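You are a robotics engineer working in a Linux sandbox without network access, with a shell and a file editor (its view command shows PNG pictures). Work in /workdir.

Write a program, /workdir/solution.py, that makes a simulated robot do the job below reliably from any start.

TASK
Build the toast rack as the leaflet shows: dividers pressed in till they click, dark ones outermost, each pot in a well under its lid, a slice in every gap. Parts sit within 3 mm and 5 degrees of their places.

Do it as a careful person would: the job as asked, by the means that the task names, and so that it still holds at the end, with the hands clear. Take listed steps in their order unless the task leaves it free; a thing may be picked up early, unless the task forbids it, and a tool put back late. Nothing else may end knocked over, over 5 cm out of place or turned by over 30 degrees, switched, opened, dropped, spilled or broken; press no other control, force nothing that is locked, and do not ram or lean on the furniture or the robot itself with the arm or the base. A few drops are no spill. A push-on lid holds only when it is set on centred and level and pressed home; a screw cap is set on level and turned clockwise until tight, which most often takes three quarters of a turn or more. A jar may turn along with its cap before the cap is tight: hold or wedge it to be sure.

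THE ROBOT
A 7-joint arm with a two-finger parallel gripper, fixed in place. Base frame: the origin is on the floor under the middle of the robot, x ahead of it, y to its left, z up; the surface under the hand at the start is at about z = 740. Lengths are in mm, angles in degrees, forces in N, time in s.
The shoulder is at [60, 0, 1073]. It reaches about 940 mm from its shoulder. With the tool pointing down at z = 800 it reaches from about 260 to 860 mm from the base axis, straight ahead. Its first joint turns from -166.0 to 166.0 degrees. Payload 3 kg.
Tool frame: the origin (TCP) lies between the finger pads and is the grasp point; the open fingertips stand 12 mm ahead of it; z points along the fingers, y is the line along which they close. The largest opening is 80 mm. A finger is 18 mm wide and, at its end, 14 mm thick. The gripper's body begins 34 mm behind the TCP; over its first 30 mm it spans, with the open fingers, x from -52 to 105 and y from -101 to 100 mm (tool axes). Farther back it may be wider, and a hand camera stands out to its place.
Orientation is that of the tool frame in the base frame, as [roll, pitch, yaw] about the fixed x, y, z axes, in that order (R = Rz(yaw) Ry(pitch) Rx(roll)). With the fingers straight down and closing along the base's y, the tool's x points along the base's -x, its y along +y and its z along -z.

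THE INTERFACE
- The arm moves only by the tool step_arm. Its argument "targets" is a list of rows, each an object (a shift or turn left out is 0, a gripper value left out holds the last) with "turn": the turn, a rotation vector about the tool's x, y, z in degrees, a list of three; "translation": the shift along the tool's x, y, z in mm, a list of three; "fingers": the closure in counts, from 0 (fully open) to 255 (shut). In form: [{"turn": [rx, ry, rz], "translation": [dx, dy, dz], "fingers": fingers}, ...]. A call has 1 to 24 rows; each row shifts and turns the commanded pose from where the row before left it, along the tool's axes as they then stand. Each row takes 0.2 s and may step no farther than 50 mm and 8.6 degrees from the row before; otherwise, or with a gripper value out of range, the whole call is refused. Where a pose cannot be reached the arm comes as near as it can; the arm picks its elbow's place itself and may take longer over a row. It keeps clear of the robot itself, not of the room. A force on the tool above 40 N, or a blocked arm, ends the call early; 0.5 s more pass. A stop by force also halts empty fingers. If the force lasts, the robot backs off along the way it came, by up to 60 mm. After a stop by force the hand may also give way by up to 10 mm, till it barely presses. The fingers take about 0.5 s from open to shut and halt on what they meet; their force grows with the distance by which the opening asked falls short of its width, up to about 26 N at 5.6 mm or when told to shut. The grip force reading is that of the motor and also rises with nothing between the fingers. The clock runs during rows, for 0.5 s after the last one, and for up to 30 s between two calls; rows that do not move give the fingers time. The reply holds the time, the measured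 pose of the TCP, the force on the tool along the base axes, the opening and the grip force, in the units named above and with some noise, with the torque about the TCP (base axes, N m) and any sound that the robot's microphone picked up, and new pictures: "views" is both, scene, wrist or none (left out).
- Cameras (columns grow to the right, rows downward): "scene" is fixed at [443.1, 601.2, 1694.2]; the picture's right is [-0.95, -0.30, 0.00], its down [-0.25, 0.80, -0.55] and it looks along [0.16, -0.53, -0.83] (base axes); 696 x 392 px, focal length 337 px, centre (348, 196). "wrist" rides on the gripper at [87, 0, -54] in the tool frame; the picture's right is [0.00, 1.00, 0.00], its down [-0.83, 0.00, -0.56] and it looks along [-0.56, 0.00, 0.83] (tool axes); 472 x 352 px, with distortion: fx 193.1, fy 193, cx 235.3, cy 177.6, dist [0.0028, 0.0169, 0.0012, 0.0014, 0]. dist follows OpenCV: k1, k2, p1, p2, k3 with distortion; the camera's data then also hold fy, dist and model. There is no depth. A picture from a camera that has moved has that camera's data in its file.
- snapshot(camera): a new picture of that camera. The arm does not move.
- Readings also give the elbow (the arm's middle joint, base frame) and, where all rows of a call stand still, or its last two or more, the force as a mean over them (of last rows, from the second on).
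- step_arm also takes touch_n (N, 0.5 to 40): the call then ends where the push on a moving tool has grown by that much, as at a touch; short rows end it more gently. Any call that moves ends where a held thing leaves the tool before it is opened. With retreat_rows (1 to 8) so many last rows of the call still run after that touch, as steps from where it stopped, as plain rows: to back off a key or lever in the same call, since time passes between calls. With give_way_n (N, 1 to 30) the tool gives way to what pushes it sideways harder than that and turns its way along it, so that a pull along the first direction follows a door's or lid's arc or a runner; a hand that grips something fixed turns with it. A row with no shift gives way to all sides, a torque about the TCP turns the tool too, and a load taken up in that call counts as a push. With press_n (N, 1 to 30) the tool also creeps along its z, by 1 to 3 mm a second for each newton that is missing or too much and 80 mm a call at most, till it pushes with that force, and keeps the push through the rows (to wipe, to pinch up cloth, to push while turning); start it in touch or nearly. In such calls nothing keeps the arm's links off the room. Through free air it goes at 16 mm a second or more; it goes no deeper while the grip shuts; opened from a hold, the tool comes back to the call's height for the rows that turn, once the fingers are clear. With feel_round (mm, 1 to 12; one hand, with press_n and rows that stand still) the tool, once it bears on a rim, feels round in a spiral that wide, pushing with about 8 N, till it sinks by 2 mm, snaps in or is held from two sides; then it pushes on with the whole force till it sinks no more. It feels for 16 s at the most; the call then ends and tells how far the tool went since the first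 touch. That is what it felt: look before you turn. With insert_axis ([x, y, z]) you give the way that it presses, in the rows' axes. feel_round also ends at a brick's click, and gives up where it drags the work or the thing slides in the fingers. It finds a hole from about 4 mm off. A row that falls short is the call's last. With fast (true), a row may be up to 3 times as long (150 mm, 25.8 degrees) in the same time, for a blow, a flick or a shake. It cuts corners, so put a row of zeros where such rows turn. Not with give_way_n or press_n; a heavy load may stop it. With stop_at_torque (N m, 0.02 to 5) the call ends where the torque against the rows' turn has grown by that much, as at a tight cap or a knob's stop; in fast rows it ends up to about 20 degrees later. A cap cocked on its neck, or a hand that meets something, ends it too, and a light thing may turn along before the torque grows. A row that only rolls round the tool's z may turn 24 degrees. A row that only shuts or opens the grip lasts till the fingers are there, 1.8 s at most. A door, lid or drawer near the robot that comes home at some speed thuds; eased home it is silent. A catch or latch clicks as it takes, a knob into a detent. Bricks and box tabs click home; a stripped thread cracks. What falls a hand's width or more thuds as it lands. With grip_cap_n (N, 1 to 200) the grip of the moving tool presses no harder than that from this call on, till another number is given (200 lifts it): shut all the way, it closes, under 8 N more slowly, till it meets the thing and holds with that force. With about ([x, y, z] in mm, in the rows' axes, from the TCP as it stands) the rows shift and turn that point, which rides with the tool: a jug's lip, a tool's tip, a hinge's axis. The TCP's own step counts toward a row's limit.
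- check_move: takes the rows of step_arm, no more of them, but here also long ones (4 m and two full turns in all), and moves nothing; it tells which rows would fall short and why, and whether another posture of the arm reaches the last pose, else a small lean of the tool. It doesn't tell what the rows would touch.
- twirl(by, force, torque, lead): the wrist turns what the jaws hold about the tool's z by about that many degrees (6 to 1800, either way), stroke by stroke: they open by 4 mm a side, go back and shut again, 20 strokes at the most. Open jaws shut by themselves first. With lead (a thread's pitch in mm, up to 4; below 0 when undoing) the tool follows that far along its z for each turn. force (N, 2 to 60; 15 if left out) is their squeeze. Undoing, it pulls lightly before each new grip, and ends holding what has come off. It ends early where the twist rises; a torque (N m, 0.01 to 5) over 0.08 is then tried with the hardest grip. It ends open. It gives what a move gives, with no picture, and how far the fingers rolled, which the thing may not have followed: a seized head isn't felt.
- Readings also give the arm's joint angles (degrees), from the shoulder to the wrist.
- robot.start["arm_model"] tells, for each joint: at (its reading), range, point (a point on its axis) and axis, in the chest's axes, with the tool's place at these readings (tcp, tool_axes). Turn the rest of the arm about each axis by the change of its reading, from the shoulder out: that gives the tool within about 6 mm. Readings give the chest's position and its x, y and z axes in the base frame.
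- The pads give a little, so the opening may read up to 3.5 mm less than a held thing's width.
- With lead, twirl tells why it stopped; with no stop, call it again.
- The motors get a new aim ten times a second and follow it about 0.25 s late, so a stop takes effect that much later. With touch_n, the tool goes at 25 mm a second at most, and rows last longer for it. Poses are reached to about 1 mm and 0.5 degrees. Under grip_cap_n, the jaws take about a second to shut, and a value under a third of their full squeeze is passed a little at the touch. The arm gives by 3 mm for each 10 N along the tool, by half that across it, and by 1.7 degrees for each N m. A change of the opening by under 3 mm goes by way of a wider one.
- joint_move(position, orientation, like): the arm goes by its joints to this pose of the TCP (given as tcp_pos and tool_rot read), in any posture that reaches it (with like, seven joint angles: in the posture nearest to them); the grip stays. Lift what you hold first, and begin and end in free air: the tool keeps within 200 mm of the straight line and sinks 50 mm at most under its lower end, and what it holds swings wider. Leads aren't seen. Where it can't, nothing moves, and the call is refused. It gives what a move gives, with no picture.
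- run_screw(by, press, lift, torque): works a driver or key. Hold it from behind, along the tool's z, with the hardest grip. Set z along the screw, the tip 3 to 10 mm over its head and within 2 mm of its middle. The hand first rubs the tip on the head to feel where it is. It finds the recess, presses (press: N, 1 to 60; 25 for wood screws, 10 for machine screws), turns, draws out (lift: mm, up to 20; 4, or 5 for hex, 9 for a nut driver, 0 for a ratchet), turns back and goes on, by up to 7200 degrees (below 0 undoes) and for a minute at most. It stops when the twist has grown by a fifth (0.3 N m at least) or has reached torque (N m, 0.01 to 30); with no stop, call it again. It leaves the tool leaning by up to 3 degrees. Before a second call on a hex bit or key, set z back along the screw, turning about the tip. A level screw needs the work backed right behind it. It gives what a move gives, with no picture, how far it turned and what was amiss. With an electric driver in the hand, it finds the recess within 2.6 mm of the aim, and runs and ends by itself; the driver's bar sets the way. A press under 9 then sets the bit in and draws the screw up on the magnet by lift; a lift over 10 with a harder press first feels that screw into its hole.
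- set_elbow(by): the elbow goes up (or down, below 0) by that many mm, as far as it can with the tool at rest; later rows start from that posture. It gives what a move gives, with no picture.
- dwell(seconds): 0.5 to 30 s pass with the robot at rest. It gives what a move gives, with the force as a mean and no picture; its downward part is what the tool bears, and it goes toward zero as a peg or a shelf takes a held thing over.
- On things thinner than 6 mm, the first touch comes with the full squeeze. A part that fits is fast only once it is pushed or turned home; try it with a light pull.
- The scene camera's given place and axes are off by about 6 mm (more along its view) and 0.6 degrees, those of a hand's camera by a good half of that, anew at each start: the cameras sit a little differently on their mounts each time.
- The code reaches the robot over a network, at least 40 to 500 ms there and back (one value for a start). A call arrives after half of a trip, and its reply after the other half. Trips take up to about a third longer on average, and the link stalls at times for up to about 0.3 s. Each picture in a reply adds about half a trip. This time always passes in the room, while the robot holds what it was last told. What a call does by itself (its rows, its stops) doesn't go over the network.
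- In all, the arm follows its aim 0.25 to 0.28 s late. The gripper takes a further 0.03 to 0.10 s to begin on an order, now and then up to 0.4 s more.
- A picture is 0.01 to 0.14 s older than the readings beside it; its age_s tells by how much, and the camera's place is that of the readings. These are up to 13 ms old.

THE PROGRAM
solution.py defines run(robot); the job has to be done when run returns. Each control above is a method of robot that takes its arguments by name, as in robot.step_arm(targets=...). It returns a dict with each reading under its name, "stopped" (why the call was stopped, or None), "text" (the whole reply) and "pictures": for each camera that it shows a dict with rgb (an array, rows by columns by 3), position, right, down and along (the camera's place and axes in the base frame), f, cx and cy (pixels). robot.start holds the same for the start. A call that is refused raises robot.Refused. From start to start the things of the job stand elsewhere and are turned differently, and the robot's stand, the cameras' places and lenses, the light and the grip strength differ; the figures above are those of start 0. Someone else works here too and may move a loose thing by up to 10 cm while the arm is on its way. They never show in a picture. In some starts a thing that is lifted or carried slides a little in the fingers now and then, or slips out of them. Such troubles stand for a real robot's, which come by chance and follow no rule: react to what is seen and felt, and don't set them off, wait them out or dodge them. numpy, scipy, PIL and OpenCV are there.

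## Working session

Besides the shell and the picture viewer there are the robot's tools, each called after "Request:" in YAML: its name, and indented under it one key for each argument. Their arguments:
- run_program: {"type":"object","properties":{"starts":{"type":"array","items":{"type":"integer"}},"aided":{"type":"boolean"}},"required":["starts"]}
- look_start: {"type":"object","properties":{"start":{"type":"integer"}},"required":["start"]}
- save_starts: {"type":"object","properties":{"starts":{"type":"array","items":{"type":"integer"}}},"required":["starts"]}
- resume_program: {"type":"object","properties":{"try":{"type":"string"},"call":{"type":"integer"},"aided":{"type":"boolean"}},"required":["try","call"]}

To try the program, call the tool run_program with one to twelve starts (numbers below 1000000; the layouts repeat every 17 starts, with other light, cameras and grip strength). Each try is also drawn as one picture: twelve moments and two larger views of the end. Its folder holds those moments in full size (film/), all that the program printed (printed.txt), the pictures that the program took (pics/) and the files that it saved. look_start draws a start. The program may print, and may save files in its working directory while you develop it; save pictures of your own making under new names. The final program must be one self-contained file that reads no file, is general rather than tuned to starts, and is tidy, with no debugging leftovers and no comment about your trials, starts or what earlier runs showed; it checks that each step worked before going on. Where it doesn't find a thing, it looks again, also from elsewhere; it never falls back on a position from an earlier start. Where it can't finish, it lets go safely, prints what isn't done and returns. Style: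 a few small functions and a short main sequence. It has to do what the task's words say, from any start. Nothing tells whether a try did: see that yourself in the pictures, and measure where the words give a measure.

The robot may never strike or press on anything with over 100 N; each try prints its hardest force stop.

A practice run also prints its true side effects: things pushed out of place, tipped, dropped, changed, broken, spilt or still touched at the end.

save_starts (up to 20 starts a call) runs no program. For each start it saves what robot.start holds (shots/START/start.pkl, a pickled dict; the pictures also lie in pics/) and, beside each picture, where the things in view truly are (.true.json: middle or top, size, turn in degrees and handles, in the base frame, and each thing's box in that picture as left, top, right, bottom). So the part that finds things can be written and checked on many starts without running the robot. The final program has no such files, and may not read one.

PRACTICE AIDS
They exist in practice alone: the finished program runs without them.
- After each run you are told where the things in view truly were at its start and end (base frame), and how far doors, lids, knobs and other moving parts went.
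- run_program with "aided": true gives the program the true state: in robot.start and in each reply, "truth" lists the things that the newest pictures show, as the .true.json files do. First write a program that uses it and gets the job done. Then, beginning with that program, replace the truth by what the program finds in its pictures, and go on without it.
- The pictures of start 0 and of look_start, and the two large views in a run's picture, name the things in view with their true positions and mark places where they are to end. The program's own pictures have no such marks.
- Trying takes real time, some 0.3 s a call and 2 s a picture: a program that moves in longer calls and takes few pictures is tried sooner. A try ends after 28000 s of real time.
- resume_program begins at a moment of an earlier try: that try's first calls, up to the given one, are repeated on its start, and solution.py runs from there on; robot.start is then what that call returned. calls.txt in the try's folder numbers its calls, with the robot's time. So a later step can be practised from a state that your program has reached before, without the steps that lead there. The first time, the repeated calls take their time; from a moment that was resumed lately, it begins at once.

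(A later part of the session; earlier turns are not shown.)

Request:
run_program:
  starts: [1,2,3,4,5,6,7,9,10,11,12,16]
  aided: true

```text
start 1: the program ran to its end; ended at 731 s after 454 calls; force stops 0; side effects: none; picture: runs/007_start1/film.png
truly, at the start (base frame, mm): marble base middle [504.0, -259.0, 753.0], turned 18.0 degrees; jam pot middle [785.0, 348.0, 764.0], turned 34.0 degrees; jam pot lid middle [666.0, 373.0, 754.0], turned -42.0 degrees; honey pot middle [506.0, 144.0, 764.0], turned -49.0 degrees; honey pot lid middle [800.0, -164.0, 754.0], turned -8.0 degrees; toast slice middle [571.0, -432.0, 804.0], turned -5.0 degrees; toast slice middle [568.0, -467.0, 804.0], turned -5.0 degrees; toast slice middle [565.0, -503.0, 804.0], turned -5.0 degrees; toast slice middle [562.0, -539.0, 804.0], turned -5.0 degrees; toast slice middle [559.0, -575.0, 804.0], turned -5.0 degrees; toast slice middle [556.0, -611.0, 804.0], turned -5.0 degrees; end divider middle [715.0, 206.0, 789.0], turned -90.0 degrees; rack divider middle [715.0, 278.0, 789.0], turned -90.0 degrees; rack divider middle [715.0, 242.0, 789.0], turned -90.0 degrees; rack divider middle [715.0, 170.0, 789.0], turned -90.0 degrees; rack divider middle [715.0, 98.0, 789.0], turned -90.0 degrees
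truly, at the end (base frame, mm): marble base middle [504.0, -258.0, 753.0], turned 18.0 degrees; jam pot middle [360.0, -305.0, 776.0], turned 22.0 degrees; jam pot lid middle [360.0, -306.0, 807.0], turned -94.0 degrees; honey pot lid middle [648.0, -211.0, 807.0], turned -9.0 degrees; toast slice middle [590.0, -231.0, 818.0], turned -72.0 degrees; toast slice middle [555.0, -243.0, 818.0], turned -72.0 degrees; toast slice middle [522.0, -251.0, 818.0], turned -72.0 degrees; toast slice middle [487.0, -263.0, 818.0], turned -72.0 degrees; toast slice middle [453.0, -274.0, 818.0], turned -72.0 degrees; toast slice middle [419.0, -285.0, 818.0], turned -72.0 degrees; end divider middle [401.0, -292.0, 791.0], turned -162.0 degrees; rack divider middle [435.0, -281.0, 791.0], turned -162.0 degrees; rack divider middle [470.0, -269.0, 791.0], turned -162.0 degrees; ribbed bread board middle [563.0, -521.0, 758.0], turned -95.0 degrees

start 2: the program ran to its end; ended at 648 s after 424 calls; force stops 6, the hardest at 48 N; side effects: none; picture: runs/007_start2/film.png
truly, at the start (base frame, mm): marble base middle [584.0, -28.0, 753.0], turned -81.0 degrees; jam pot middle [620.0, 500.0, 764.0], turned 94.0 degrees; jam pot lid middle [463.0, 329.0, 754.0], turned -33.0 degrees; honey pot middle [479.0, 237.0, 764.0], turned -127.0 degrees; honey pot lid middle [569.0, 276.0, 764.0], turned -5.0 degrees; toast slice middle [563.0, -283.0, 804.0], turned 5.0 degrees; toast slice middle [567.0, -319.0, 804.0], turned 5.0 degrees; toast slice middle [570.0, -354.0, 804.0], turned 5.0 degrees; toast slice middle [573.0, -390.0, 804.0], turned 5.0 degrees; toast slice middle [576.0, -426.0, 804.0], turned 5.0 degrees; toast slice middle [579.0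, -462.0, 804.0], turned 5.0 degrees; end divider middle [665.0, 356.0, 789.0], turned -90.0 degrees; rack divider middle [665.0, 428.0, 789.0], turned -90.0 degrees; rack divider middle [665.0, 392.0, 789.0], turned -90.0 degrees; rack divider middle [665.0, 320.0, 789.0], turned -90.0 degrees; rack divider middle [665.0, 248.0, 789.0], turned -90.0 degrees
truly, at the end (base frame, mm): marble base middle [583.0, -28.0, 753.0], turned -81.0 degrees; jam pot middle [560.0, 121.0, 776.0], turned 93.0 degrees; jam pot lid middle [561.0, 121.0, 807.0], turned -14.0 degrees; honey pot middle [607.0, -177.0, 776.0], turned 118.0 degrees; honey pot lid middle [606.0, -176.0, 807.0], turned -106.0 degrees; toast slice middle [597.0, -118.0, 818.0], turned 9.0 degrees; toast slice middle [592.0, -81.0, 818.0], turned 9.0 degrees; toast slice middle [586.0, -46.0, 818.0], turned 9.0 degrees; toast slice middle [580.0, -11.0, 818.0], turned 9.0 degrees; toast slice middle [575.0, 25.0, 818.0], turned 9.0 degrees; toast slice middle [570.0, 61.0, 818.0], turned 9.0 degrees; end divider middle [565.0, 78.0, 791.0], turned -81.0 degrees; rack divider middle [609.0, 403.0, 767.0], turned 0.0 degrees; rack divider middle [577.0, 7.0, 791.0], turned -81.0 degrees; rack divider middle [583.0, -28.0, 791.0], turned -81.0 degrees; rack divider middle [588.0, -64.0, 791.0], turned -81.0 degrees

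start 3: the program ran to its end; ended at 724 s after 429 calls; force stops 0; side effects: none; picture: runs/007_start3/film.png
truly, at the start (base frame, mm): marble base middle [488.0, -163.0, 753.0], turned -133.0 degrees; jam pot middle [462.0, 245.0, 764.0], turned -33.0 degrees; jam pot lid middle [591.0, 375.0, 754.0], turned 41.0 degrees; honey pot middle [709.0, -84.0, 764.0], turned 88.0 degrees; honey pot lid middle [750.0, 9.0, 754.0], turned -73.0 degrees; toast slice middle [530.0, -435.0, 804.0], turned 7.0 degrees; toast slice middle [534.0, -470.0, 804.0], turned 7.0 degrees; toast slice middle [539.0, -506.0, 804.0], turned 7.0 degrees; toast slice middle [543.0, -542.0, 804.0], turned 7.0 degrees; toast slice middle [547.0, -578.0, 804.0], turned 7.0 degrees; toast slice middle [551.0, -613.0, 804.0], turned 7.0 degrees; end divider middle [665.0, 206.0, 789.0], turned -90.0 degrees; rack divider middle [665.0, 278.0, 789.0], turned -90.0 degrees; rack divider middle [665.0, 242.0, 789.0], turned -90.0 degrees; rack divider middle [665.0, 170.0, 789.0], turned -90.0 degrees; rack divider middle [665.0, 98.0, 789.0], turned -90.0 degrees
truly, at the end (base frame, mm): marble base middle [487.0, -163.0, 753.0], turned -133.0 degrees; jam pot middle [591.0, -53.0, 776.0], turned -17.0 degrees; jam pot lid middle [590.0, -54.0, 807.0], turned 8.0 degrees; honey pot middle [384.0, -274.0, 776.0], turned -35.0 degrees; honey pot lid middle [383.0, -274.0, 807.0], turned -66.0 degrees; toast slice middle [426.0, -230.0, 818.0], turned -43.0 degrees; toast slice middle [451.0, -202.0, 818.0], turned -43.0 degrees; toast slice middle [474.0, -176.0, 818.0], turned -43.0 degrees; toast slice middle [498.0, -150.0, 818.0], turned -43.0 degrees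; toast slice middle [524.0, -124.0, 818.0], turned -43.0 degrees; toast slice middle [549.0, -96.0, 818.0], turned -43.0 degrees; end divider middle [561.0, -84.0, 791.0], turned -133.0 degrees; rack divider middle [536.0, -110.0, 791.0], turned -133.0 degrees; rack divider middle [511.0, -137.0, 791.0], turned -133.0 degrees; rack divider middle [487.0, -163.0, 791.0], turned -133.0 degrees; rack divider middle [462.0, -189.0, 791.0], turned -133.0 degrees

start 4: the program ran to its end; ended at 358 s after 263 calls; force stops 16, the hardest at 52 N; side effects: none; picture: runs/007_start4/film.png
truly, at the start (base frame, mm): marble base middle [590.0, -184.0, 753.0], turned -179.0 degrees; jam pot middle [625.0, 210.0, 774.0], turned 167.0 degrees; jam pot lid middle [835.0, 334.0, 754.0], turned 14.0 degrees; honey pot middle [557.0, -37.0, 764.0], turned 72.0 degrees; honey pot lid middle [717.0, 328.0, 754.0], turned 8.0 degrees; toast slice middle [622.0, -437.0, 804.0], turned 11.0 degrees; toast slice middle [629.0, -473.0, 804.0], turned 11.0 degrees; toast slice middle [636.0, -508.0, 804.0], turned 11.0 degrees; toast slice middle [643.0, -543.0, 804.0], turned 11.0 degrees; toast slice middle [650.0, -579.0, 804.0], turned 11.0 degrees; toast slice middle [657.0, -614.0, 804.0], turned 11.0 degrees; end divider middle [765.0, 206.0, 789.0], turned -90.0 degrees; rack divider middle [765.0, 278.0, 789.0], turned -90.0 degrees; rack divider middle [765.0, 242.0, 789.0], turned -90.0 degrees; rack divider middle [765.0, 170.0, 789.0], turned -90.0 degrees; rack divider middle [765.0, 98.0, 789.0], turned -90.0 degrees
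truly, at the end (base frame, mm): marble base middle [589.0, -183.0, 753.0], turned -179.0 degrees; jam pot middle [741.0, -181.0, 776.0], turned 128.0 degrees; jam pot lid middle [835.0, 334.0, 754.0], turned 14.0 degrees; honey pot lid middle [717.0, 328.0, 754.0], turned 8.0 degrees; toast slice middle [622.0, -437.0, 804.0], turned 11.0 degrees; toast slice middle [629.0, -473.0, 804.0], turned 11.0 degrees; toast slice middle [636.0, -508.0, 804.0], turned 11.0 degrees; toast slice middle [643.0, -543.0, 804.0], turned 11.0 degrees; toast slice middle [650.0, -579.0, 804.0], turned 11.0 degrees; toast slice middle [657.0, -614.0, 804.0], turned 11.0 degrees; end divider middle [767.0, 224.0, 790.0], turned -90.0 degrees; rack divider middle [661.0, -182.0, 791.0], turned -179.0 degrees; rack divider middle [764.0, 254.0, 789.0], turned -90.0 degrees; rack divider middle [763.0, 166.0, 770.0], turned -9.0 degrees; rack divider middle [553.0, -184.0, 791.0], turned -179.0 degrees; rack divider middle [517.0, -184.0, 791.0], turned -179.0 degrees

start 5: the program ran to its end; ended at 566 s after 408 calls; force stops 0; side effects: none; picture: runs/007_start5/film.png
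truly, at the start (base frame, mm): marble base middle [594.0, -40.0, 753.0], turned -95.0 degrees; jam pot middle [515.0, 420.0, 764.0], turned 81.0 degrees; jam pot lid middle [541.0, 349.0, 759.0], turned -73.0 degrees; honey pot middle [687.0, 510.0, 764.0], turned -39.0 degrees; honey pot lid middle [741.0, -34.0, 754.0], turned -67.0 degrees; toast slice middle [623.0, -288.0, 804.0], turned 1.0 degrees; toast slice middle [624.0, -324.0, 804.0], turned 1.0 degrees; toast slice middle [625.0, -360.0, 804.0], turned 1.0 degrees; toast slice middle [626.0, -396.0, 804.0], turned 1.0 degrees; toast slice middle [627.0, -432.0, 804.0], turned 1.0 degrees; toast slice middle [628.0, -468.0, 804.0], turned 1.0 degrees; end divider middle [715.0, 356.0, 789.0], turned -90.0 degrees; rack divider middle [715.0, 428.0, 789.0], turned -90.0 degrees; rack divider middle [715.0, 392.0, 789.0], turned -90.0 degrees; rack divider middle [715.0, 320.0, 789.0], turned -90.0 degrees; rack divider middle [715.0, 248.0, 789.0], turned -90.0 degrees
truly, at the end (base frame, mm): marble base middle [593.0, -40.0, 753.0], turned -95.0 degrees; jam pot middle [606.0, 111.0, 776.0], turned 101.0 degrees; jam pot lid middle [400.0, 191.0, 755.0], turned -42.0 degrees; honey pot middle [581.0, -191.0, 776.0], turned 76.0 degrees; honey pot lid middle [580.0, -191.0, 807.0], turned -142.0 degrees; toast slice middle [586.0, -130.0, 818.0], turned -5.0 degrees; toast slice middle [588.0, -94.0, 818.0], turned -5.0 degrees; toast slice middle [591.0, -61.0, 819.0], turned -5.0 degrees; toast slice middle [594.0, -36.0, 818.0], turned -5.0 degrees; toast slice middle [597.0, 14.0, 818.0], turned -5.0 degrees; toast slice middle [601.0, 50.0, 818.0], turned -5.0 degrees; end divider middle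 [602.0, 68.0, 791.0], turned -95.0 degrees; rack divider middle [599.0, 32.0, 791.0], turned -95.0 degrees; rack divider middle [596.0, -4.0, 791.0], turned -95.0 degrees; rack divider middle [843.0, 138.0, 782.0], turned -93.0 degrees; end divider middle [584.0, -147.0, 791.0], turned -95.0 degrees

start 6: the program ran to its end; ended at 172 s after 97 calls; force stops 0; side effects: none; picture: runs/007_start6/film.png
truly, at the start (base frame, mm): marble base middle [549.0, -16.0, 753.0], turned -165.0 degrees; jam pot middle [590.0, 290.0, 770.0], turned 78.0 degrees; jam pot lid middle [864.0, 160.0, 754.0], turned -74.0 degrees; honey pot middle [858.0, 294.0, 764.0], turned -78.0 degrees; honey pot lid middle [574.0, 154.0, 754.0], turned 16.0 degrees; toast slice middle [647.0, -334.0, 804.0], turned -7.0 degrees; toast slice middle [643.0, -369.0, 804.0], turned -7.0 degrees; toast slice middle [638.0, -405.0, 804.0], turned -7.0 degrees; toast slice middle [634.0, -441.0, 804.0], turned -7.0 degrees; toast slice middle [629.0, -477.0, 804.0], turned -7.0 degrees; toast slice middle [625.0, -512.0, 804.0], turned -7.0 degrees; end divider middle [765.0, 306.0, 789.0], turned -90.0 degrees; rack divider middle [765.0, 378.0, 789.0], turned -90.0 degrees; rack divider middle [765.0, 342.0, 789.0], turned -90.0 degrees; rack divider middle [765.0, 270.0, 789.0], turned -90.0 degrees; rack divider middle [765.0, 198.0, 789.0], turned -90.0 degrees
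truly, at the end (base frame, mm): marble base middle [549.0, -16.0, 753.0], turned -165.0 degrees; jam pot middle [590.0, 290.0, 770.0], turned 78.0 degrees; jam pot lid middle [864.0, 160.0, 754.0], turned -74.0 degrees; honey pot middle [858.0, 294.0, 764.0], turned -78.0 degrees; honey pot lid middle [574.0, 154.0, 754.0], turned 16.0 degrees; toast slice middle [647.0, -334.0, 804.0], turned -7.0 degrees; toast slice middle [643.0, -369.0, 804.0], turned -7.0 degrees; toast slice middle [638.0, -405.0, 804.0], turned -7.0 degrees; toast slice middle [634.0, -441.0, 804.0], turned -7.0 degrees; toast slice middle [629.0, -477.0, 804.0], turned -7.0 degrees; toast slice middle [625.0, -512.0, 804.0], turned -7.0 degrees; end divider middle [765.0, 306.0, 789.0], turned -90.0 degrees; rack divider middle [765.0, 378.0, 789.0], turned -90.0 degrees; rack divider middle [765.0, 342.0, 789.0], turned -90.0 degrees; rack divider middle [549.0, -16.0, 791.0], turned -165.0 degrees; rack divider middle [514.0, -25.0, 791.0], turned -165.0 degrees

start 7: the program ran to its end; ended at 632 s after 457 calls; force stops 0; side effects: none; picture: runs/007_start7/film.png
truly, at the start (base frame, mm): marble base middle [541.0, -225.0, 753.0], turned -100.0 degrees; jam pot middle [477.0, 245.0, 764.0], turned 130.0 degrees; jam pot lid middle [753.0, -51.0, 754.0], turned 4.0 degrees; honey pot middle [624.0, 319.0, 764.0], turned 120.0 degrees; honey pot lid middle [682.0, -149.0, 754.0], turned 61.0 degrees; toast slice middle [530.0, -480.0, 804.0], turned 3.0 degrees; toast slice middle [531.0, -516.0, 804.0], turned 3.0 degrees; toast slice middle [533.0, -551.0, 804.0], turned 3.0 degrees; toast slice middle [535.0, -587.0, 804.0], turned 3.0 degrees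; toast slice middle [537.0, -623.0, 804.0], turned 3.0 degrees; toast slice middle [538.0, -659.0, 804.0], turned 3.0 degrees; end divider middle [665.0, 156.0, 789.0], turned -90.0 degrees; rack divider middle [665.0, 228.0, 789.0], turned -90.0 degrees; rack divider middle [665.0, 192.0, 789.0], turned -90.0 degrees; rack divider middle [665.0, 120.0, 789.0], turned -90.0 degrees; rack divider middle [665.0, 48.0, 789.0], turned -90.0 degrees
truly, at the end (base frame, mm): marble base middle [540.0, -225.0, 753.0], turned -100.0 degrees; jam pot middle [565.0, -77.0, 776.0], turned 178.0 degrees; jam pot lid middle [564.0, -78.0, 807.0], turned 56.0 degrees; honey pot lid middle [513.0, -374.0, 807.0], turned -159.0 degrees; toast slice middle [526.0, -314.0, 818.0], turned -10.0 degrees; toast slice middle [532.0, -278.0, 818.0], turned -10.0 degrees; toast slice middle [538.0, -243.0, 818.0], turned -10.0 degrees; toast slice middle [543.0, -207.0, 818.0], turned -10.0 degrees; toast slice middle [549.0, -173.0, 818.0], turned -10.0 degrees; toast slice middle [557.0, -137.0, 818.0], turned -10.0 degrees; end divider middle [559.0, -119.0, 791.0], turned -100.0 degrees; rack divider middle [553.0, -154.0, 791.0], turned -100.0 degrees; rack divider middle [547.0, -190.0, 791.0], turned -100.0 degrees; divider board middle [610.0, 120.0, 752.0], turned -90.0 degrees; toast rack leaflet middle [928.0, -124.0, 873.0], turned -90.0 degrees

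start 9: the program ran to its end; ended at 555 s after 382 calls; force stops 0; side effects: none; picture: runs/007_start9/film.png
truly, at the start (base frame, mm): marble base middle [503.0, -77.0, 753.0], turned -140.0 degrees; jam pot middle [609.0, 336.0, 774.0], turned 55.0 degrees; jam pot lid middle [529.0, 363.0, 754.0], turned 3.0 degrees; honey pot middle [789.0, 75.0, 764.0], turned -115.0 degrees; honey pot lid middle [549.0, 219.0, 764.0], turned 33.0 degrees; toast slice middle [632.0, -335.0, 804.0], turned -13.0 degrees; toast slice middle [624.0, -370.0, 804.0], turned -13.0 degrees; toast slice middle [616.0, -405.0, 804.0], turned -13.0 degrees; toast slice middle [607.0, -441.0, 804.0], turned -13.0 degrees; toast slice middle [599.0, -476.0, 804.0], turned -13.0 degrees; toast slice middle [591.0, -511.0, 804.0], turned -13.0 degrees; end divider middle [713.0, 306.0, 789.0], turned -95.0 degrees; rack divider middle [719.0, 378.0, 789.0], turned -95.0 degrees; rack divider middle [716.0, 342.0, 789.0], turned -95.0 degrees; rack divider middle [710.0, 270.0, 789.0], turned -95.0 degrees; rack divider middle [703.0, 199.0, 789.0], turned -95.0 degrees
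truly, at the end (base frame, mm): marble base middle [502.0, -77.0, 753.0], turned -140.0 degrees; jam pot middle [617.0, 21.0, 776.0], turned 64.0 degrees; jam pot lid middle [618.0, 20.0, 807.0], turned -27.0 degrees; honey pot middle [387.0, -175.0, 776.0], turned -85.0 degrees; honey pot lid middle [387.0, -175.0, 807.0], turned 13.0 degrees; toast slice middle [434.0, -135.0, 818.0], turned -50.0 degrees; toast slice middle [460.0, -111.0, 818.0], turned -50.0 degrees; toast slice middle [488.0, -88.0, 818.0], turned -50.0 degrees; toast slice middle [516.0, -65.0, 818.0], turned -50.0 degrees; toast slice middle [543.0, -42.0, 818.0], turned -50.0 degrees; toast slice middle [570.0, -18.0, 818.0], turned -50.0 degrees; end divider middle [585.0, -7.0, 791.0], turned -140.0 degrees; rack divider middle [557.0, -30.0, 791.0], turned -140.0 degrees; rack divider middle [529.0, -54.0, 791.0], turned -140.0 degrees; end divider middle [419.0, -146.0, 791.0], turned -140.0 degrees; divider board middle [655.0, 275.0, 752.0], turned -95.0 degrees

start 10: the program ran to its end; ended at 351 s after 216 calls; force stops 0; side effects: none; picture: runs/007_start10/film.png
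truly, at the start (base frame, mm): marble base middle [598.0, -233.0, 753.0], turned 179.0 degrees; jam pot middle [482.0, 163.0, 769.0], turned -147.0 degrees; jam pot lid middle [551.0, 296.0, 754.0], turned 154.0 degrees; honey pot middle [493.0, 76.0, 771.0], turned -171.0 degrees; honey pot lid middle [730.0, -50.0, 754.0], turned -99.0 degrees; toast slice middle [604.0, -480.0, 804.0], turned -13.0 degrees; toast slice middle [596.0, -515.0, 804.0], turned -13.0 degrees; toast slice middle [588.0, -550.0, 804.0], turned -13.0 degrees; toast slice middle [579.0, -585.0, 804.0], turned -13.0 degrees; toast slice middle [571.0, -620.0, 804.0], turned -13.0 degrees; toast slice middle [563.0, -655.0, 804.0], turned -13.0 degrees; end divider middle [665.0, 156.0, 789.0], turned -90.0 degrees; rack divider middle [665.0, 228.0, 789.0], turned -90.0 degrees; rack divider middle [665.0, 192.0, 789.0], turned -90.0 degrees; rack divider middle [665.0, 120.0, 789.0], turned -90.0 degrees; rack divider middle [665.0, 48.0, 789.0], turned -90.0 degrees
truly, at the end (base frame, mm): marble base middle [597.0, -232.0, 753.0], turned 179.0 degrees; jam pot middle [748.0, -235.0, 776.0], turned -169.0 degrees; jam pot lid middle [551.0, 296.0, 754.0], turned 154.0 degrees; honey pot middle [493.0, 76.0, 771.0], turned -171.0 degrees; honey pot lid middle [730.0, -50.0, 754.0], turned -99.0 degrees; toast slice middle [604.0, -480.0, 804.0], turned -13.0 degrees; toast slice middle [596.0, -515.0, 804.0], turned -13.0 degrees; toast slice middle [588.0, -550.0, 804.0], turned -13.0 degrees; toast slice middle [579.0, -585.0, 804.0], turned -13.0 degrees; toast slice middle [571.0, -620.0, 804.0], turned -13.0 degrees; toast slice middle [563.0, -655.0, 804.0], turned -13.0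 degrees; end divider middle [705.0, -235.0, 791.0], turned 179.0 degrees; rack divider middle [669.0, -234.0, 791.0], turned 179.0 degrees; rack divider middle [633.0, -233.0, 791.0], turned 179.0 degrees; rack divider middle [597.0, -232.0, 791.0], turned 179.0 degrees; rack divider middle [561.0, -231.0, 791.0], turned 179.0 degrees

start 11: the program ran to its end; ended at 601 s after 410 calls; force stops 0; side effects: tr honey lid broken; picture: runs/007_start11/film.png
truly, at the start (base frame, mm): marble base middle [681.0, -44.0, 753.0], turned -1.0 degrees; jam pot middle [567.0, 402.0, 764.0], turned 101.0 degrees; jam pot lid middle [628.0, 264.0, 764.0], turned -4.0 degrees; honey pot middle [852.0, 191.0, 764.0], turned 160.0 degrees; honey pot lid middle [671.0, 426.0, 754.0], turned -83.0 degrees; toast slice middle [699.0, -329.0, 804.0], turned 2.0 degrees; toast slice middle [701.0, -365.0, 804.0], turned 2.0 degrees; toast slice middle [702.0, -401.0, 804.0], turned 2.0 degrees; toast slice middle [704.0, -437.0, 804.0], turned 2.0 degrees; toast slice middle [705.0, -473.0, 804.0], turned 2.0 degrees; toast slice middle [707.0, -509.0, 804.0], turned 2.0 degrees; end divider middle [765.0, 306.0, 789.0], turned -90.0 degrees; rack divider middle [765.0, 378.0, 789.0], turned -90.0 degrees; rack divider middle [765.0, 342.0, 789.0], turned -90.0 degrees; rack divider middle [765.0, 270.0, 789.0], turned -90.0 degrees; rack divider middle [765.0, 198.0, 789.0], turned -90.0 degrees
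truly, at the end (base frame, mm): marble base middle [681.0, -43.0, 753.0], turned -1.0 degrees; jam pot middle [530.0, -40.0, 776.0], turned 60.0 degrees; jam pot lid middle [530.0, -40.0, 807.0], turned -25.0 degrees; honey pot middle [831.0, -45.0, 776.0], turned -171.0 degrees; honey pot lid middle [-8590.0, 3389.0, -60003.0], turned 45.0 degrees; toast slice middle [770.0, -46.0, 818.0], turned -90.0 degrees; toast slice middle [736.0, -44.0, 818.0], turned -91.0 degrees; toast slice middle [699.0, -44.0, 818.0], turned -91.0 degrees; toast slice middle [664.0, -43.0, 818.0], turned -91.0 degrees; toast slice middle [627.0, -43.0, 818.0], turned -91.0 degrees; toast slice middle [592.0, -42.0, 818.0], turned -91.0 degrees; end divider middle [573.0, -42.0, 791.0], turned 179.0 degrees; rack divider middle [609.0, -42.0, 791.0], turned 179.0 degrees; rack divider middle [645.0, -43.0, 791.0], turned 179.0 degrees; rack divider middle [681.0, -43.0, 791.0], turned 179.0 degrees; rack divider middle [717.0, -44.0, 791.0], turned 179.0 degrees

start 12: the program ran to its end; ended at 592 s after 417 calls; force stops 0; side effects: none; picture: runs/007_start12/film.png
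truly, at the start (base frame, mm): marble base middle [543.0, -27.0, 753.0], turned 99.0 degrees; jam pot middle [512.0, 301.0, 764.0], turned -113.0 degrees; jam pot lid middle [806.0, 267.0, 754.0], turned -150.0 degrees; honey pot middle [592.0, 473.0, 769.0], turned -11.0 degrees; honey pot lid middle [752.0, 82.0, 754.0], turned 170.0 degrees; toast slice middle [604.0, -284.0, 804.0], turned -5.0 degrees; toast slice middle [601.0, -319.0, 804.0], turned -5.0 degrees; toast slice middle [597.0, -355.0, 804.0], turned -5.0 degrees; toast slice middle [594.0, -391.0, 804.0], turned -5.0 degrees; toast slice middle [591.0, -427.0, 804.0], turned -5.0 degrees; toast slice middle [587.0, -463.0, 804.0], turned -5.0 degrees; end divider middle [715.0, 356.0, 789.0], turned -90.0 degrees; rack divider middle [715.0, 428.0, 789.0], turned -90.0 degrees; rack divider middle [715.0, 392.0, 789.0], turned -90.0 degrees; rack divider middle [715.0, 320.0, 789.0], turned -90.0 degrees; rack divider middle [715.0, 248.0, 789.0], turned -90.0 degrees
truly, at the end (base frame, mm): marble base middle [542.0, -27.0, 753.0], turned 99.0 degrees; jam pot middle [566.0, -175.0, 776.0], turned 143.0 degrees; jam pot lid middle [566.0, -175.0, 807.0], turned 150.0 degrees; honey pot middle [518.0, 122.0, 776.0], turned 47.0 degrees; honey pot lid middle [518.0, 123.0, 807.0], turned -144.0 degrees; toast slice middle [528.0, 63.0, 818.0], turned 9.0 degrees; toast slice middle [533.0, 26.0, 818.0], turned 9.0 degrees; toast slice middle [539.0, -10.0, 818.0], turned 9.0 degrees; toast slice middle [544.0, -45.0, 818.0], turned 9.0 degrees; toast slice middle [550.0, -81.0, 818.0], turned 9.0 degrees; toast slice middle [556.0, -116.0, 818.0], turned 9.0 degrees; end divider middle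 [559.0, -133.0, 791.0], turned -81.0 degrees; rack divider middle [553.0, -98.0, 791.0], turned -81.0 degrees; rack divider middle [548.0, -62.0, 791.0], turned -81.0 degrees; end divider middle [525.0, 80.0, 791.0], turned -81.0 degrees; ribbed bread board middle [596.0, -373.0, 758.0], turned -95.0 degrees

start 16: the program ran to its end; ended at 644 s after 433 calls; force stops 0; side effects: none; picture: runs/007_start16/film.png
truly, at the start (base frame, mm): marble base middle [327.0, -439.0, 753.0], turned 64.0 degrees; jam pot middle [739.0, -333.0, 764.0], turned 37.0 degrees; jam pot lid middle [767.0, -150.0, 754.0], turned -146.0 degrees; honey pot middle [588.0, -209.0, 774.0], turned -154.0 degrees; honey pot lid middle [529.0, -158.0, 755.0], turned -128.0 degrees; toast slice middle [108.0, -583.0, 804.0], turned -46.0 degrees; toast slice middle [83.0, -608.0, 804.0], turned -46.0 degrees; toast slice middle [57.0, -633.0, 804.0], turned -46.0 degrees; toast slice middle [31.0, -658.0, 804.0], turned -46.0 degrees; toast slice middle [5.0, -683.0, 804.0], turned -46.0 degrees; toast slice middle [-20.0, -709.0, 804.0], turned -46.0 degrees; end divider middle [687.0, -254.0, 789.0], turned -135.0 degrees; rack divider middle [738.0, -203.0, 789.0], turned -135.0 degrees; rack divider middle [712.0, -228.0, 789.0], turned -135.0 degrees; rack divider middle [661.0, -279.0, 789.0], turned -135.0 degrees; rack divider middle [610.0, -330.0, 789.0], turned -135.0 degrees
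truly, at the end (base frame, mm): marble base middle [325.0, -437.0, 753.0], turned 64.0 degrees; jam pot middle [772.0, -277.0, 764.0], turned -30.0 degrees; jam pot lid middle [259.0, -572.0, 766.0], turned 105.0 degrees; honey pot middle [392.0, -301.0, 776.0], turned 110.0 degrees; honey pot lid middle [392.0, -302.0, 807.0], turned 175.0 degrees; toast slice middle [364.0, -355.0, 818.0], turned -26.0 degrees; toast slice middle [350.0, -389.0, 818.0], turned -26.0 degrees; toast slice middle [333.0, -420.0, 818.0], turned -26.0 degrees; toast slice middle [317.0, -453.0, 818.0], turned -26.0 degrees; toast slice middle [302.0, -486.0, 818.0], turned -26.0 degrees; toast slice middle [285.0, -517.0, 818.0], turned -26.0 degrees; end divider middle [278.0, -534.0, 791.0], turned -116.0 degrees; rack divider middle [294.0, -502.0, 791.0], turned -116.0 degrees; rack divider middle [309.0, -470.0, 791.0], turned -116.0 degrees; end divider middle [373.0, -341.0, 791.0], turned -116.0 degrees; orange napkin middle [378.0, -782.0, 747.0], its own corners [[256.0, -717.0, 741.0], [431.0, -905.0, 741.0], [529.0, -815.0, 741.0], [327.0, -648.0, 741.0]], 46% lying open
```

```bash
cd /workdir; for s in 1 2 3 4 5 6 7 9 10 11 12 16; do echo "== $s"; awk '/^(divider|pot|lid|slice)/{h=$1" "$2" lean"$5} /!|rim|Trouble|Error/{print h":"$0}' runs/007_start$s/out.txt | grep -v 'base moved' | head -11 | cut -c1-150; done
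```

```text
== 1
divider dark lean0:   rim 0 0 [-1.2  0.9 11.4] [-1.22  0.22  9.1 ] [0.22, 0.14, 0.03]
slice 551.0 leantwist:   ! placed 583.6 [ 1.8  0.1 -0.5] [556.0, -243.0, 818.0] -72.0 90 22.8
== 2
divider light lean0:   !! stop stopped in row 7: the held thing left the tool; the commanded pose is now the measured one [-22. -89. 128.] 0.0
divider light lean0:   ! held 199.2 [ -35.2   59.9 -146.8] [607.0, 402.0, 767.0] 0.0 97 0.0
divider light lean0:   !! LOST 11.8 11.8 0.0 []
divider dark lean0:   ! hover 241.5 [  0. -13.   1.] [665.0, 343.0, 790.0] -90.0 25 22.4
divider dark lean0:   ! touched on the way down [  0.4  -0.2 -24.1]
divider dark lean0:   ! held 261.1 [143.3 257.5 -25.8] [668.0, 356.0, 789.0] -90.0 0 0.0
divider dark lean0:   !! LOST 0.0 0.0 0.0 []
divider dark lean0:   ! hover 271.7 [3. 0. 0.] [668.0, 356.0, 789.0] -90.0 0 22.1
divider dark lean0:   ! held 282.3 [ 3.6 -0.4  0.2] [571.0, 77.0, 815.0] -81.0 1 11.3
lid jam lean0:   ! look 428.7 [2. 1. 0.] [571.0, 277.0, 764.0] -5.0 0 80.0
slice 610.3 leantwist:   ! held 626.8 [ 0.1  0.5 -2.2] [569.0, 61.0, 893.0] 9.0 90 15.8
== 3
== 4
divider light lean0:   !! stop stopped in row 7: the held thing left the tool; the commanded pose is now the measured one [-29. -60. 126.] 0.0
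divider light lean0:   ! held 125.8 [   8.5   66.5 -132.4] [762.0, 176.0, 782.0] -90.0 65 0.0
divider light lean0:   !! LOST 11.5 11.5 0.0 []
divider light lean0:   ! touched on the way down [ -0.9  -0.5 -24.5]
divider light lean0:   ! held 155.6 [ -0.6 -71.8 -24.3] [553.0, -184.0, 791.0] -179.0 0 0.0
divider light lean0:   !! LOST 0.0 0.0 0.0 []
divider light lean0:   ! hover 166.3 [1. 1. 0.] [766.0, 243.0, 789.0] -90.0 3 21.9
divider light lean0:   ! touched on the way down [  0.6  -0.8 -23.9]
divider light lean0:   !! stop stopped in row 3: the held thing left the tool; the commanded pose is now the measured one [ 4.  6. 26.] 0.0
divider light lean0:   ! held 180.3 [ 2.4  3.4 -3.2] [766.0, 252.0, 789.0] -90.0 21 0.0
divider light lean0:   !! LOST 10.8 0.0 0.0 []
== 5
divider light lean0:   !! stop stopped in row 13: the held thing left the tool; the commanded pose is now the measured one [-103. -314.  127.] 0.1
divider light lean0:   ! held 124.5 [ -15.1  -89.3 -125.1] [590.0, -76.0, 791.0] -95.0 0 0.1
divider light lean0:   !! LOST 11.7 11.7 0.1 ['heard: thud']
pot jam lean5:   !! stop stopped in row 7: the held thing left the tool; the commanded pose is now the measured one [ 29. -89. 153.] 29.5
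pot jam lean5:   ! held 266.5 [ -25.6   85.1 -151.8] [505.0, 417.0, 764.0] 76.0 0 11.7
pot jam lean5:   !! LOST 47.0 47.0 11.7 []
pot jam lean5:   ! look 277.6 [-10.  -3.   0.] [505.0, 417.0, 764.0] 76.0 0 80.0
pot honey lean10:   ! look 350.8 [0. 0. 0.] [541.0, 349.0, 759.0] -73.0 23 79.8
lid jam lean0:   ! hover 358.8 [0. 0. 0.] [541.0, 349.0, 759.0] -73.0 23 41.0
lid jam lean0:   !! stop stopped in row 8: the held thing left the tool; the commanded pose is now the measured one [  31. -103.  168.] 0.1
lid jam lean0:   ! held 369.8 [-200.1  -69.2 -129.1] [406.0, 175.0, 755.0] -56.0 135 0.1
== 6
divider light lean0:    raise Trouble("the way was not free: " + (self.state["stopped"] or "out of reach"))
divider light lean0:<run_path>.Trouble: the way was not free: out of reach
== 7
pot jam lean5:   ! placed 311.5 [-0.2 -2.5  4. ] [568.0, -78.0, 780.0] -179.0 12 67.9
lid jam lean0:   rim 0 0 [ 0.2 -1.4 12.4] [-0.8  1.2  3.4] [0.07, 0.0, 0.02]
lid jam lean0:   rim 2 0 [1.1 2.9 3.3] [ 0.5 -0.3  0.7] [0.02, -0.01, 0.02]
lid jam lean0:   ! placed 403.8 [-2.7  0.6  0. ] [564.0, -78.0, 807.0] 56.0 0 35.9
slice 446.5 leantwist:   ! placed 478.0 [ 1.7 -0.1 -0.5] [526.0, -314.0, 818.0] -10.0 90 22.5
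== 9
== 10
divider dark lean0:   ! look 304.3 [0. 0. 0.] [482.0, 163.0, 769.0] -147.0 15 80.0
pot jam lean5:   ! hover 309.4 [0. 0. 0.] [482.0, 163.0, 769.0] -147.0 15 67.7
pot jam lean5:   ! look 344.2 [0. 0. 0.] [493.0, 76.0, 771.0] -171.0 27 79.7
pot honey lean-5:    raise Trouble("the way was not free: " + (self.state["stopped"] or "out of reach"))
pot honey lean-5:<run_path>.Trouble: the way was not free: out of reach
== 11
lid honey lean0:   !! stop stopped in row 8: the held thing left the tool; the commanded pose is now the measured one [ 32. -93. 170.] 0.1
lid honey lean0:   ! held 403.7 [ -9396.6   1804.5 -60960.8] [-8590.0, 3389.0, -60003.0] 45.0 102 0.1
lid honey lean0:   !! LOST 14.8 14.8 0.1 ['heard: crash, thud']
== 12
pot jam lean5:   ! look 306.6 [0. 0. 0.] [592.0, 473.0, 769.0] -11.0 15 79.9
pot honey lean5:   ! hover 312.0 [0. 0. 0.] [592.0, 473.0, 769.0] -11.0 15 68.2
lid jam lean-5:   ! hover 349.6 [  7. -79.   0.] [813.0, 188.0, 754.0] -149.0 0 35.8
lid jam lean0:   ! hover 353.7 [ 0. -7.  0.] [813.0, 181.0, 754.0] -149.0 0 35.8
== 16
divider light lean0:   rim 0 0 [-1.  -0.7 11.4] [0.3 0.2 0.1] [-0.03, 0.01, 0.01]
pot jam lean5:   !! stop stopped in row 8: the held thing left the tool; the commanded pose is now the measured one [-112.  -62.  155.] 11.0
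pot jam lean5:   ! held 324.4 [  93.4  156.8 -155. ] [772.0, -277.0, 764.0] -30.0 90 0.0
pot jam lean5:   !! LOST 47.4 47.4 0.0 []
lid jam lean0:   ! held 399.3 [-0.4  0.3 -3.9] [262.0, -570.0, 823.0] 108.0 0 15.0
lid jam lean0:   ! placed 410.1 [ -0.7  -0.  -41. ] [259.0, -572.0, 766.0] 105.0 0 35.6
lid jam lean0:   ! look 419.7 [0. 0. 0.] [529.0, -158.0, 755.0] -128.0 5 79.5
lid honey lean0:   ! hover 426.7 [0. 0. 0.] [529.0, -158.0, 755.0] -128.0 5 36.7
```

```bash
cd /workdir; for s in 2 5 11 16; do echo "== $s"; grep -B3 -A1 'left the tool' runs/007_start$s/trace.txt | grep -v snapshot | sed 's/ J .*//' | cut -c1-220 | head -14; done; for s in 6 10; do tail -2 runs/007_start$s/trace.txt | cut -c1-330; done
```

```text
== 2
128 194.1 3 [255] {'grip_cap_n': 200} [664.6, 428.1, 815.0] [179.9, 0.1, 179.9] F [-0.07, -0.01, 0.12] T [0.04, -0.02, 0.04] w 11.8 43.1 
130 195.9 4   [664.6, 428.9, 839.9] [180.0, 0.1, 179.9] F [-0.6, 1.4, -0.9] T [-0.01, -0.01, 0.0] w 11.8 43.3 
131 197.8 16   [643.4, 339.3, 941.5] [179.8, 0.7, -177.9] F [2.3, -3.0, 3.8] T [0.3, 0.19, -0.01] w 0.0 29.3 ['stopped in row 7: the held thing left the tool; the commanded pose is ']
132 199.2 3   [642.8, 342.6, 939.8] [179.7, 0.5, -177.7] F [0.09, 0.07, 0.0] T [0.01, 0.0, 0.01] w 0.0 30.3 
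== 5
90 119.0 3 [255] {'grip_cap_n': 200} [715.0, 320.1, 813.4] [-180.0, -0.2, -179.9] F [-0.28, -0.13, 0.2] T [0.02, -0.01, 0.0] w 11.7 44.7 
92 120.4 4   [715.7, 319.6, 838.4] [-179.9, -0.2, -179.9] F [-0.5, 0.0, -0.8] T [0.02, -0.01, -0.01] w 11.7 45.4 
93 123.4 16   [611.8, 6.2, 941.3] [179.8, 0.1, 175.4] F [0.8, -3.7, 1.1] T [0.33, 0.03, -0.02] w 0.1 32.1 ['heard: thud', 'stopped in row 13: the held thing left the tool; the commanded pose is']
94 124.5 3   [611.5, 11.4, 940.8] [179.8, 0.0, 175.7] F [-0.36, 0.23, -0.1] T [0.01, 0.0, -0.01] w 0.1 31.4 
--
199 261.9 3 [255] {'grip_cap_n': 15} [515.4, 420.2, 787.5] [179.9, -5.2, -119.9] F [-0.1, 0.19, 0.19] T [-0.04, 0.0, 0.02] w 47.0 12.6 
201 263.5 4   [515.4, 419.9, 812.3] [179.9, -5.2, -119.9] F [0.0, -1.0, -0.7] T [-0.01, -0.01, 0.02] w 47.0 12.4 
202 265.4 15   [544.3, 331.1, 940.4] [-179.9, -4.9, -113.5] F [3.0, -2.6, 1.3] T [0.29, 0.25, -0.04] w 29.5 0.2 ['stopped in row 7: the held thing left the tool; the commanded pose is ']
203 266.5 3   [540.6, 336.0, 939.4] [-179.9, -5.0, -113.0] F [-0.45, 0.16, 0.14] T [-0.01, -0.01, 0.0] w 11.7 0.0 
--
266 365.0 3 [255] {'grip_cap_n': 15} [535.2, 349.0, 771.3] [-164.7, 17.3, -137.8] F [-0.05, -0.01, 0.11] T [0.0, 0.02, 0.01] w 14.8 12.5 
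268 366.5 4   [535.6, 349.0, 796.1] [-164.7, 17.3, -137.8] F [0.3, -0.2, -0.6] T [0.04, 0.01, 0.04] w 14.8 12.5 
269 368.6 14   [566.7, 246.1, 940.3] [-171.3, 10.2, -137.0] F [1.7, -3.3, 0.0] T [0.28, 0.17, 0.05] w 0.1 35.2 ['heard: thud', 'stopped in row 8: the held thing left the tool; the commanded pose is ']
270 369.8 3   [563.8, 251.4, 940.1] [-171.2, 10.2, -136.6] F [-0.1, 0.24, 0.05] T [0.0, -0.03, -0.01] w 0.1 34.7 
== 11
269 398.8 3 [255] {'grip_cap_n': 15} [670.6, 426.1, 767.7] [-180.0, 0.0, -150.1] F [-0.07, -0.08, 0.06] T [-0.01, -0.01, -0.02] w 14.8 15.9 
271 400.4 4   [670.3, 425.9, 791.9] [-180.0, 0.0, -150.1] F [-0.4, 0.3, -1.7] T [0.02, 0.0, -0.02] w 14.8 16.1 
272 402.5 20   [703.3, 332.6, 938.5] [179.8, 0.0, -156.2] F [0.4, -1.3, 0.4] T [0.16, 0.08, 0.0] w 0.1 6.8 ['heard: crash, thud', 'stopped in row 8: the held thing left the tool; the commanded pose is ']
273 403.7 3   [701.4, 336.7, 937.9] [179.7, 0.0, -155.9] F [-0.02, 0.23, 0.13] T [0.01, -0.02, 0.0] w 0.1 6.7 
== 16
216 319.1 3 [255] {'grip_cap_n': 15} [738.8, -333.6, 787.5] [179.6, -4.8, 150.3] F [-0.01, -0.03, 0.13] T [-0.02, -0.02, 0.03] w 47.4 14.6 
218 320.9 4   [739.1, -333.5, 812.4] [179.7, -4.8, 150.3] F [-0.1, -0.8, -0.2] T [0.0, 0.01, 0.0] w 47.4 14.5 
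219 323.0 19   [627.1, -394.7, 942.1] [179.8, -4.5, 129.6] F [-0.7, -0.7, 0.7] T [0.1, 0.0, -0.03] w 11.0 0.1 ['stopped in row 8: the held thing left the tool; the commanded pose is ']
220 324.4 3   [629.2, -392.2, 941.5] [179.7, -4.6, 130.0] F [0.16, -0.14, 0.04] T [0.0, 0.02, -0.02] w 0.0 4.1 
96 168.5 3 [185]  [548.0, -15.2, 860.3] [179.9, -0.1, 105.0] F [-0.2, -0.2, 0.02] T [-0.04, -0.01, -0.03] w 21.5 0.0  J [100.5, -47.6, -104.6, 134.6, -63.8, 52.6, 115.3]
97 171.9 13   [743.9, 307.8, 899.5] [-179.8, 0.0, 172.5] F [-0.3, -0.2, 0.0] T [0.02, 0.02, 0.0] w 21.5 0.0 ['out of reach, approached as far as the arm can: row 11 (row 11: joint '] J [163.7, -84.2, -93.0, 67.8, -83.6, 89.6, 58.9]
215 346.7 3 [38]  [494.2, 77.3, 913.0] [179.9, -5.2, -125.4] F [0.29, 0.08, 0.06] T [-0.01, 0.01, 0.01] w 68.0 0.0  J [20.6, -1.0, -9.7, 145.5, -5.8, 39.5, -39.1]
216 351.2 14   [470.5, 78.4, 837.4] [-174.5, 31.1, -168.6] F [-0.3, -0.3, 0.0] T [-0.01, -0.02, 0.0] w 68.0 0.1 ['out of reach, approached as far as the arm can: row 13 (row 13: joint '] J [33.0, 16.5, -16.6, 165.9, 8.2, -32.3, 0.3]
```

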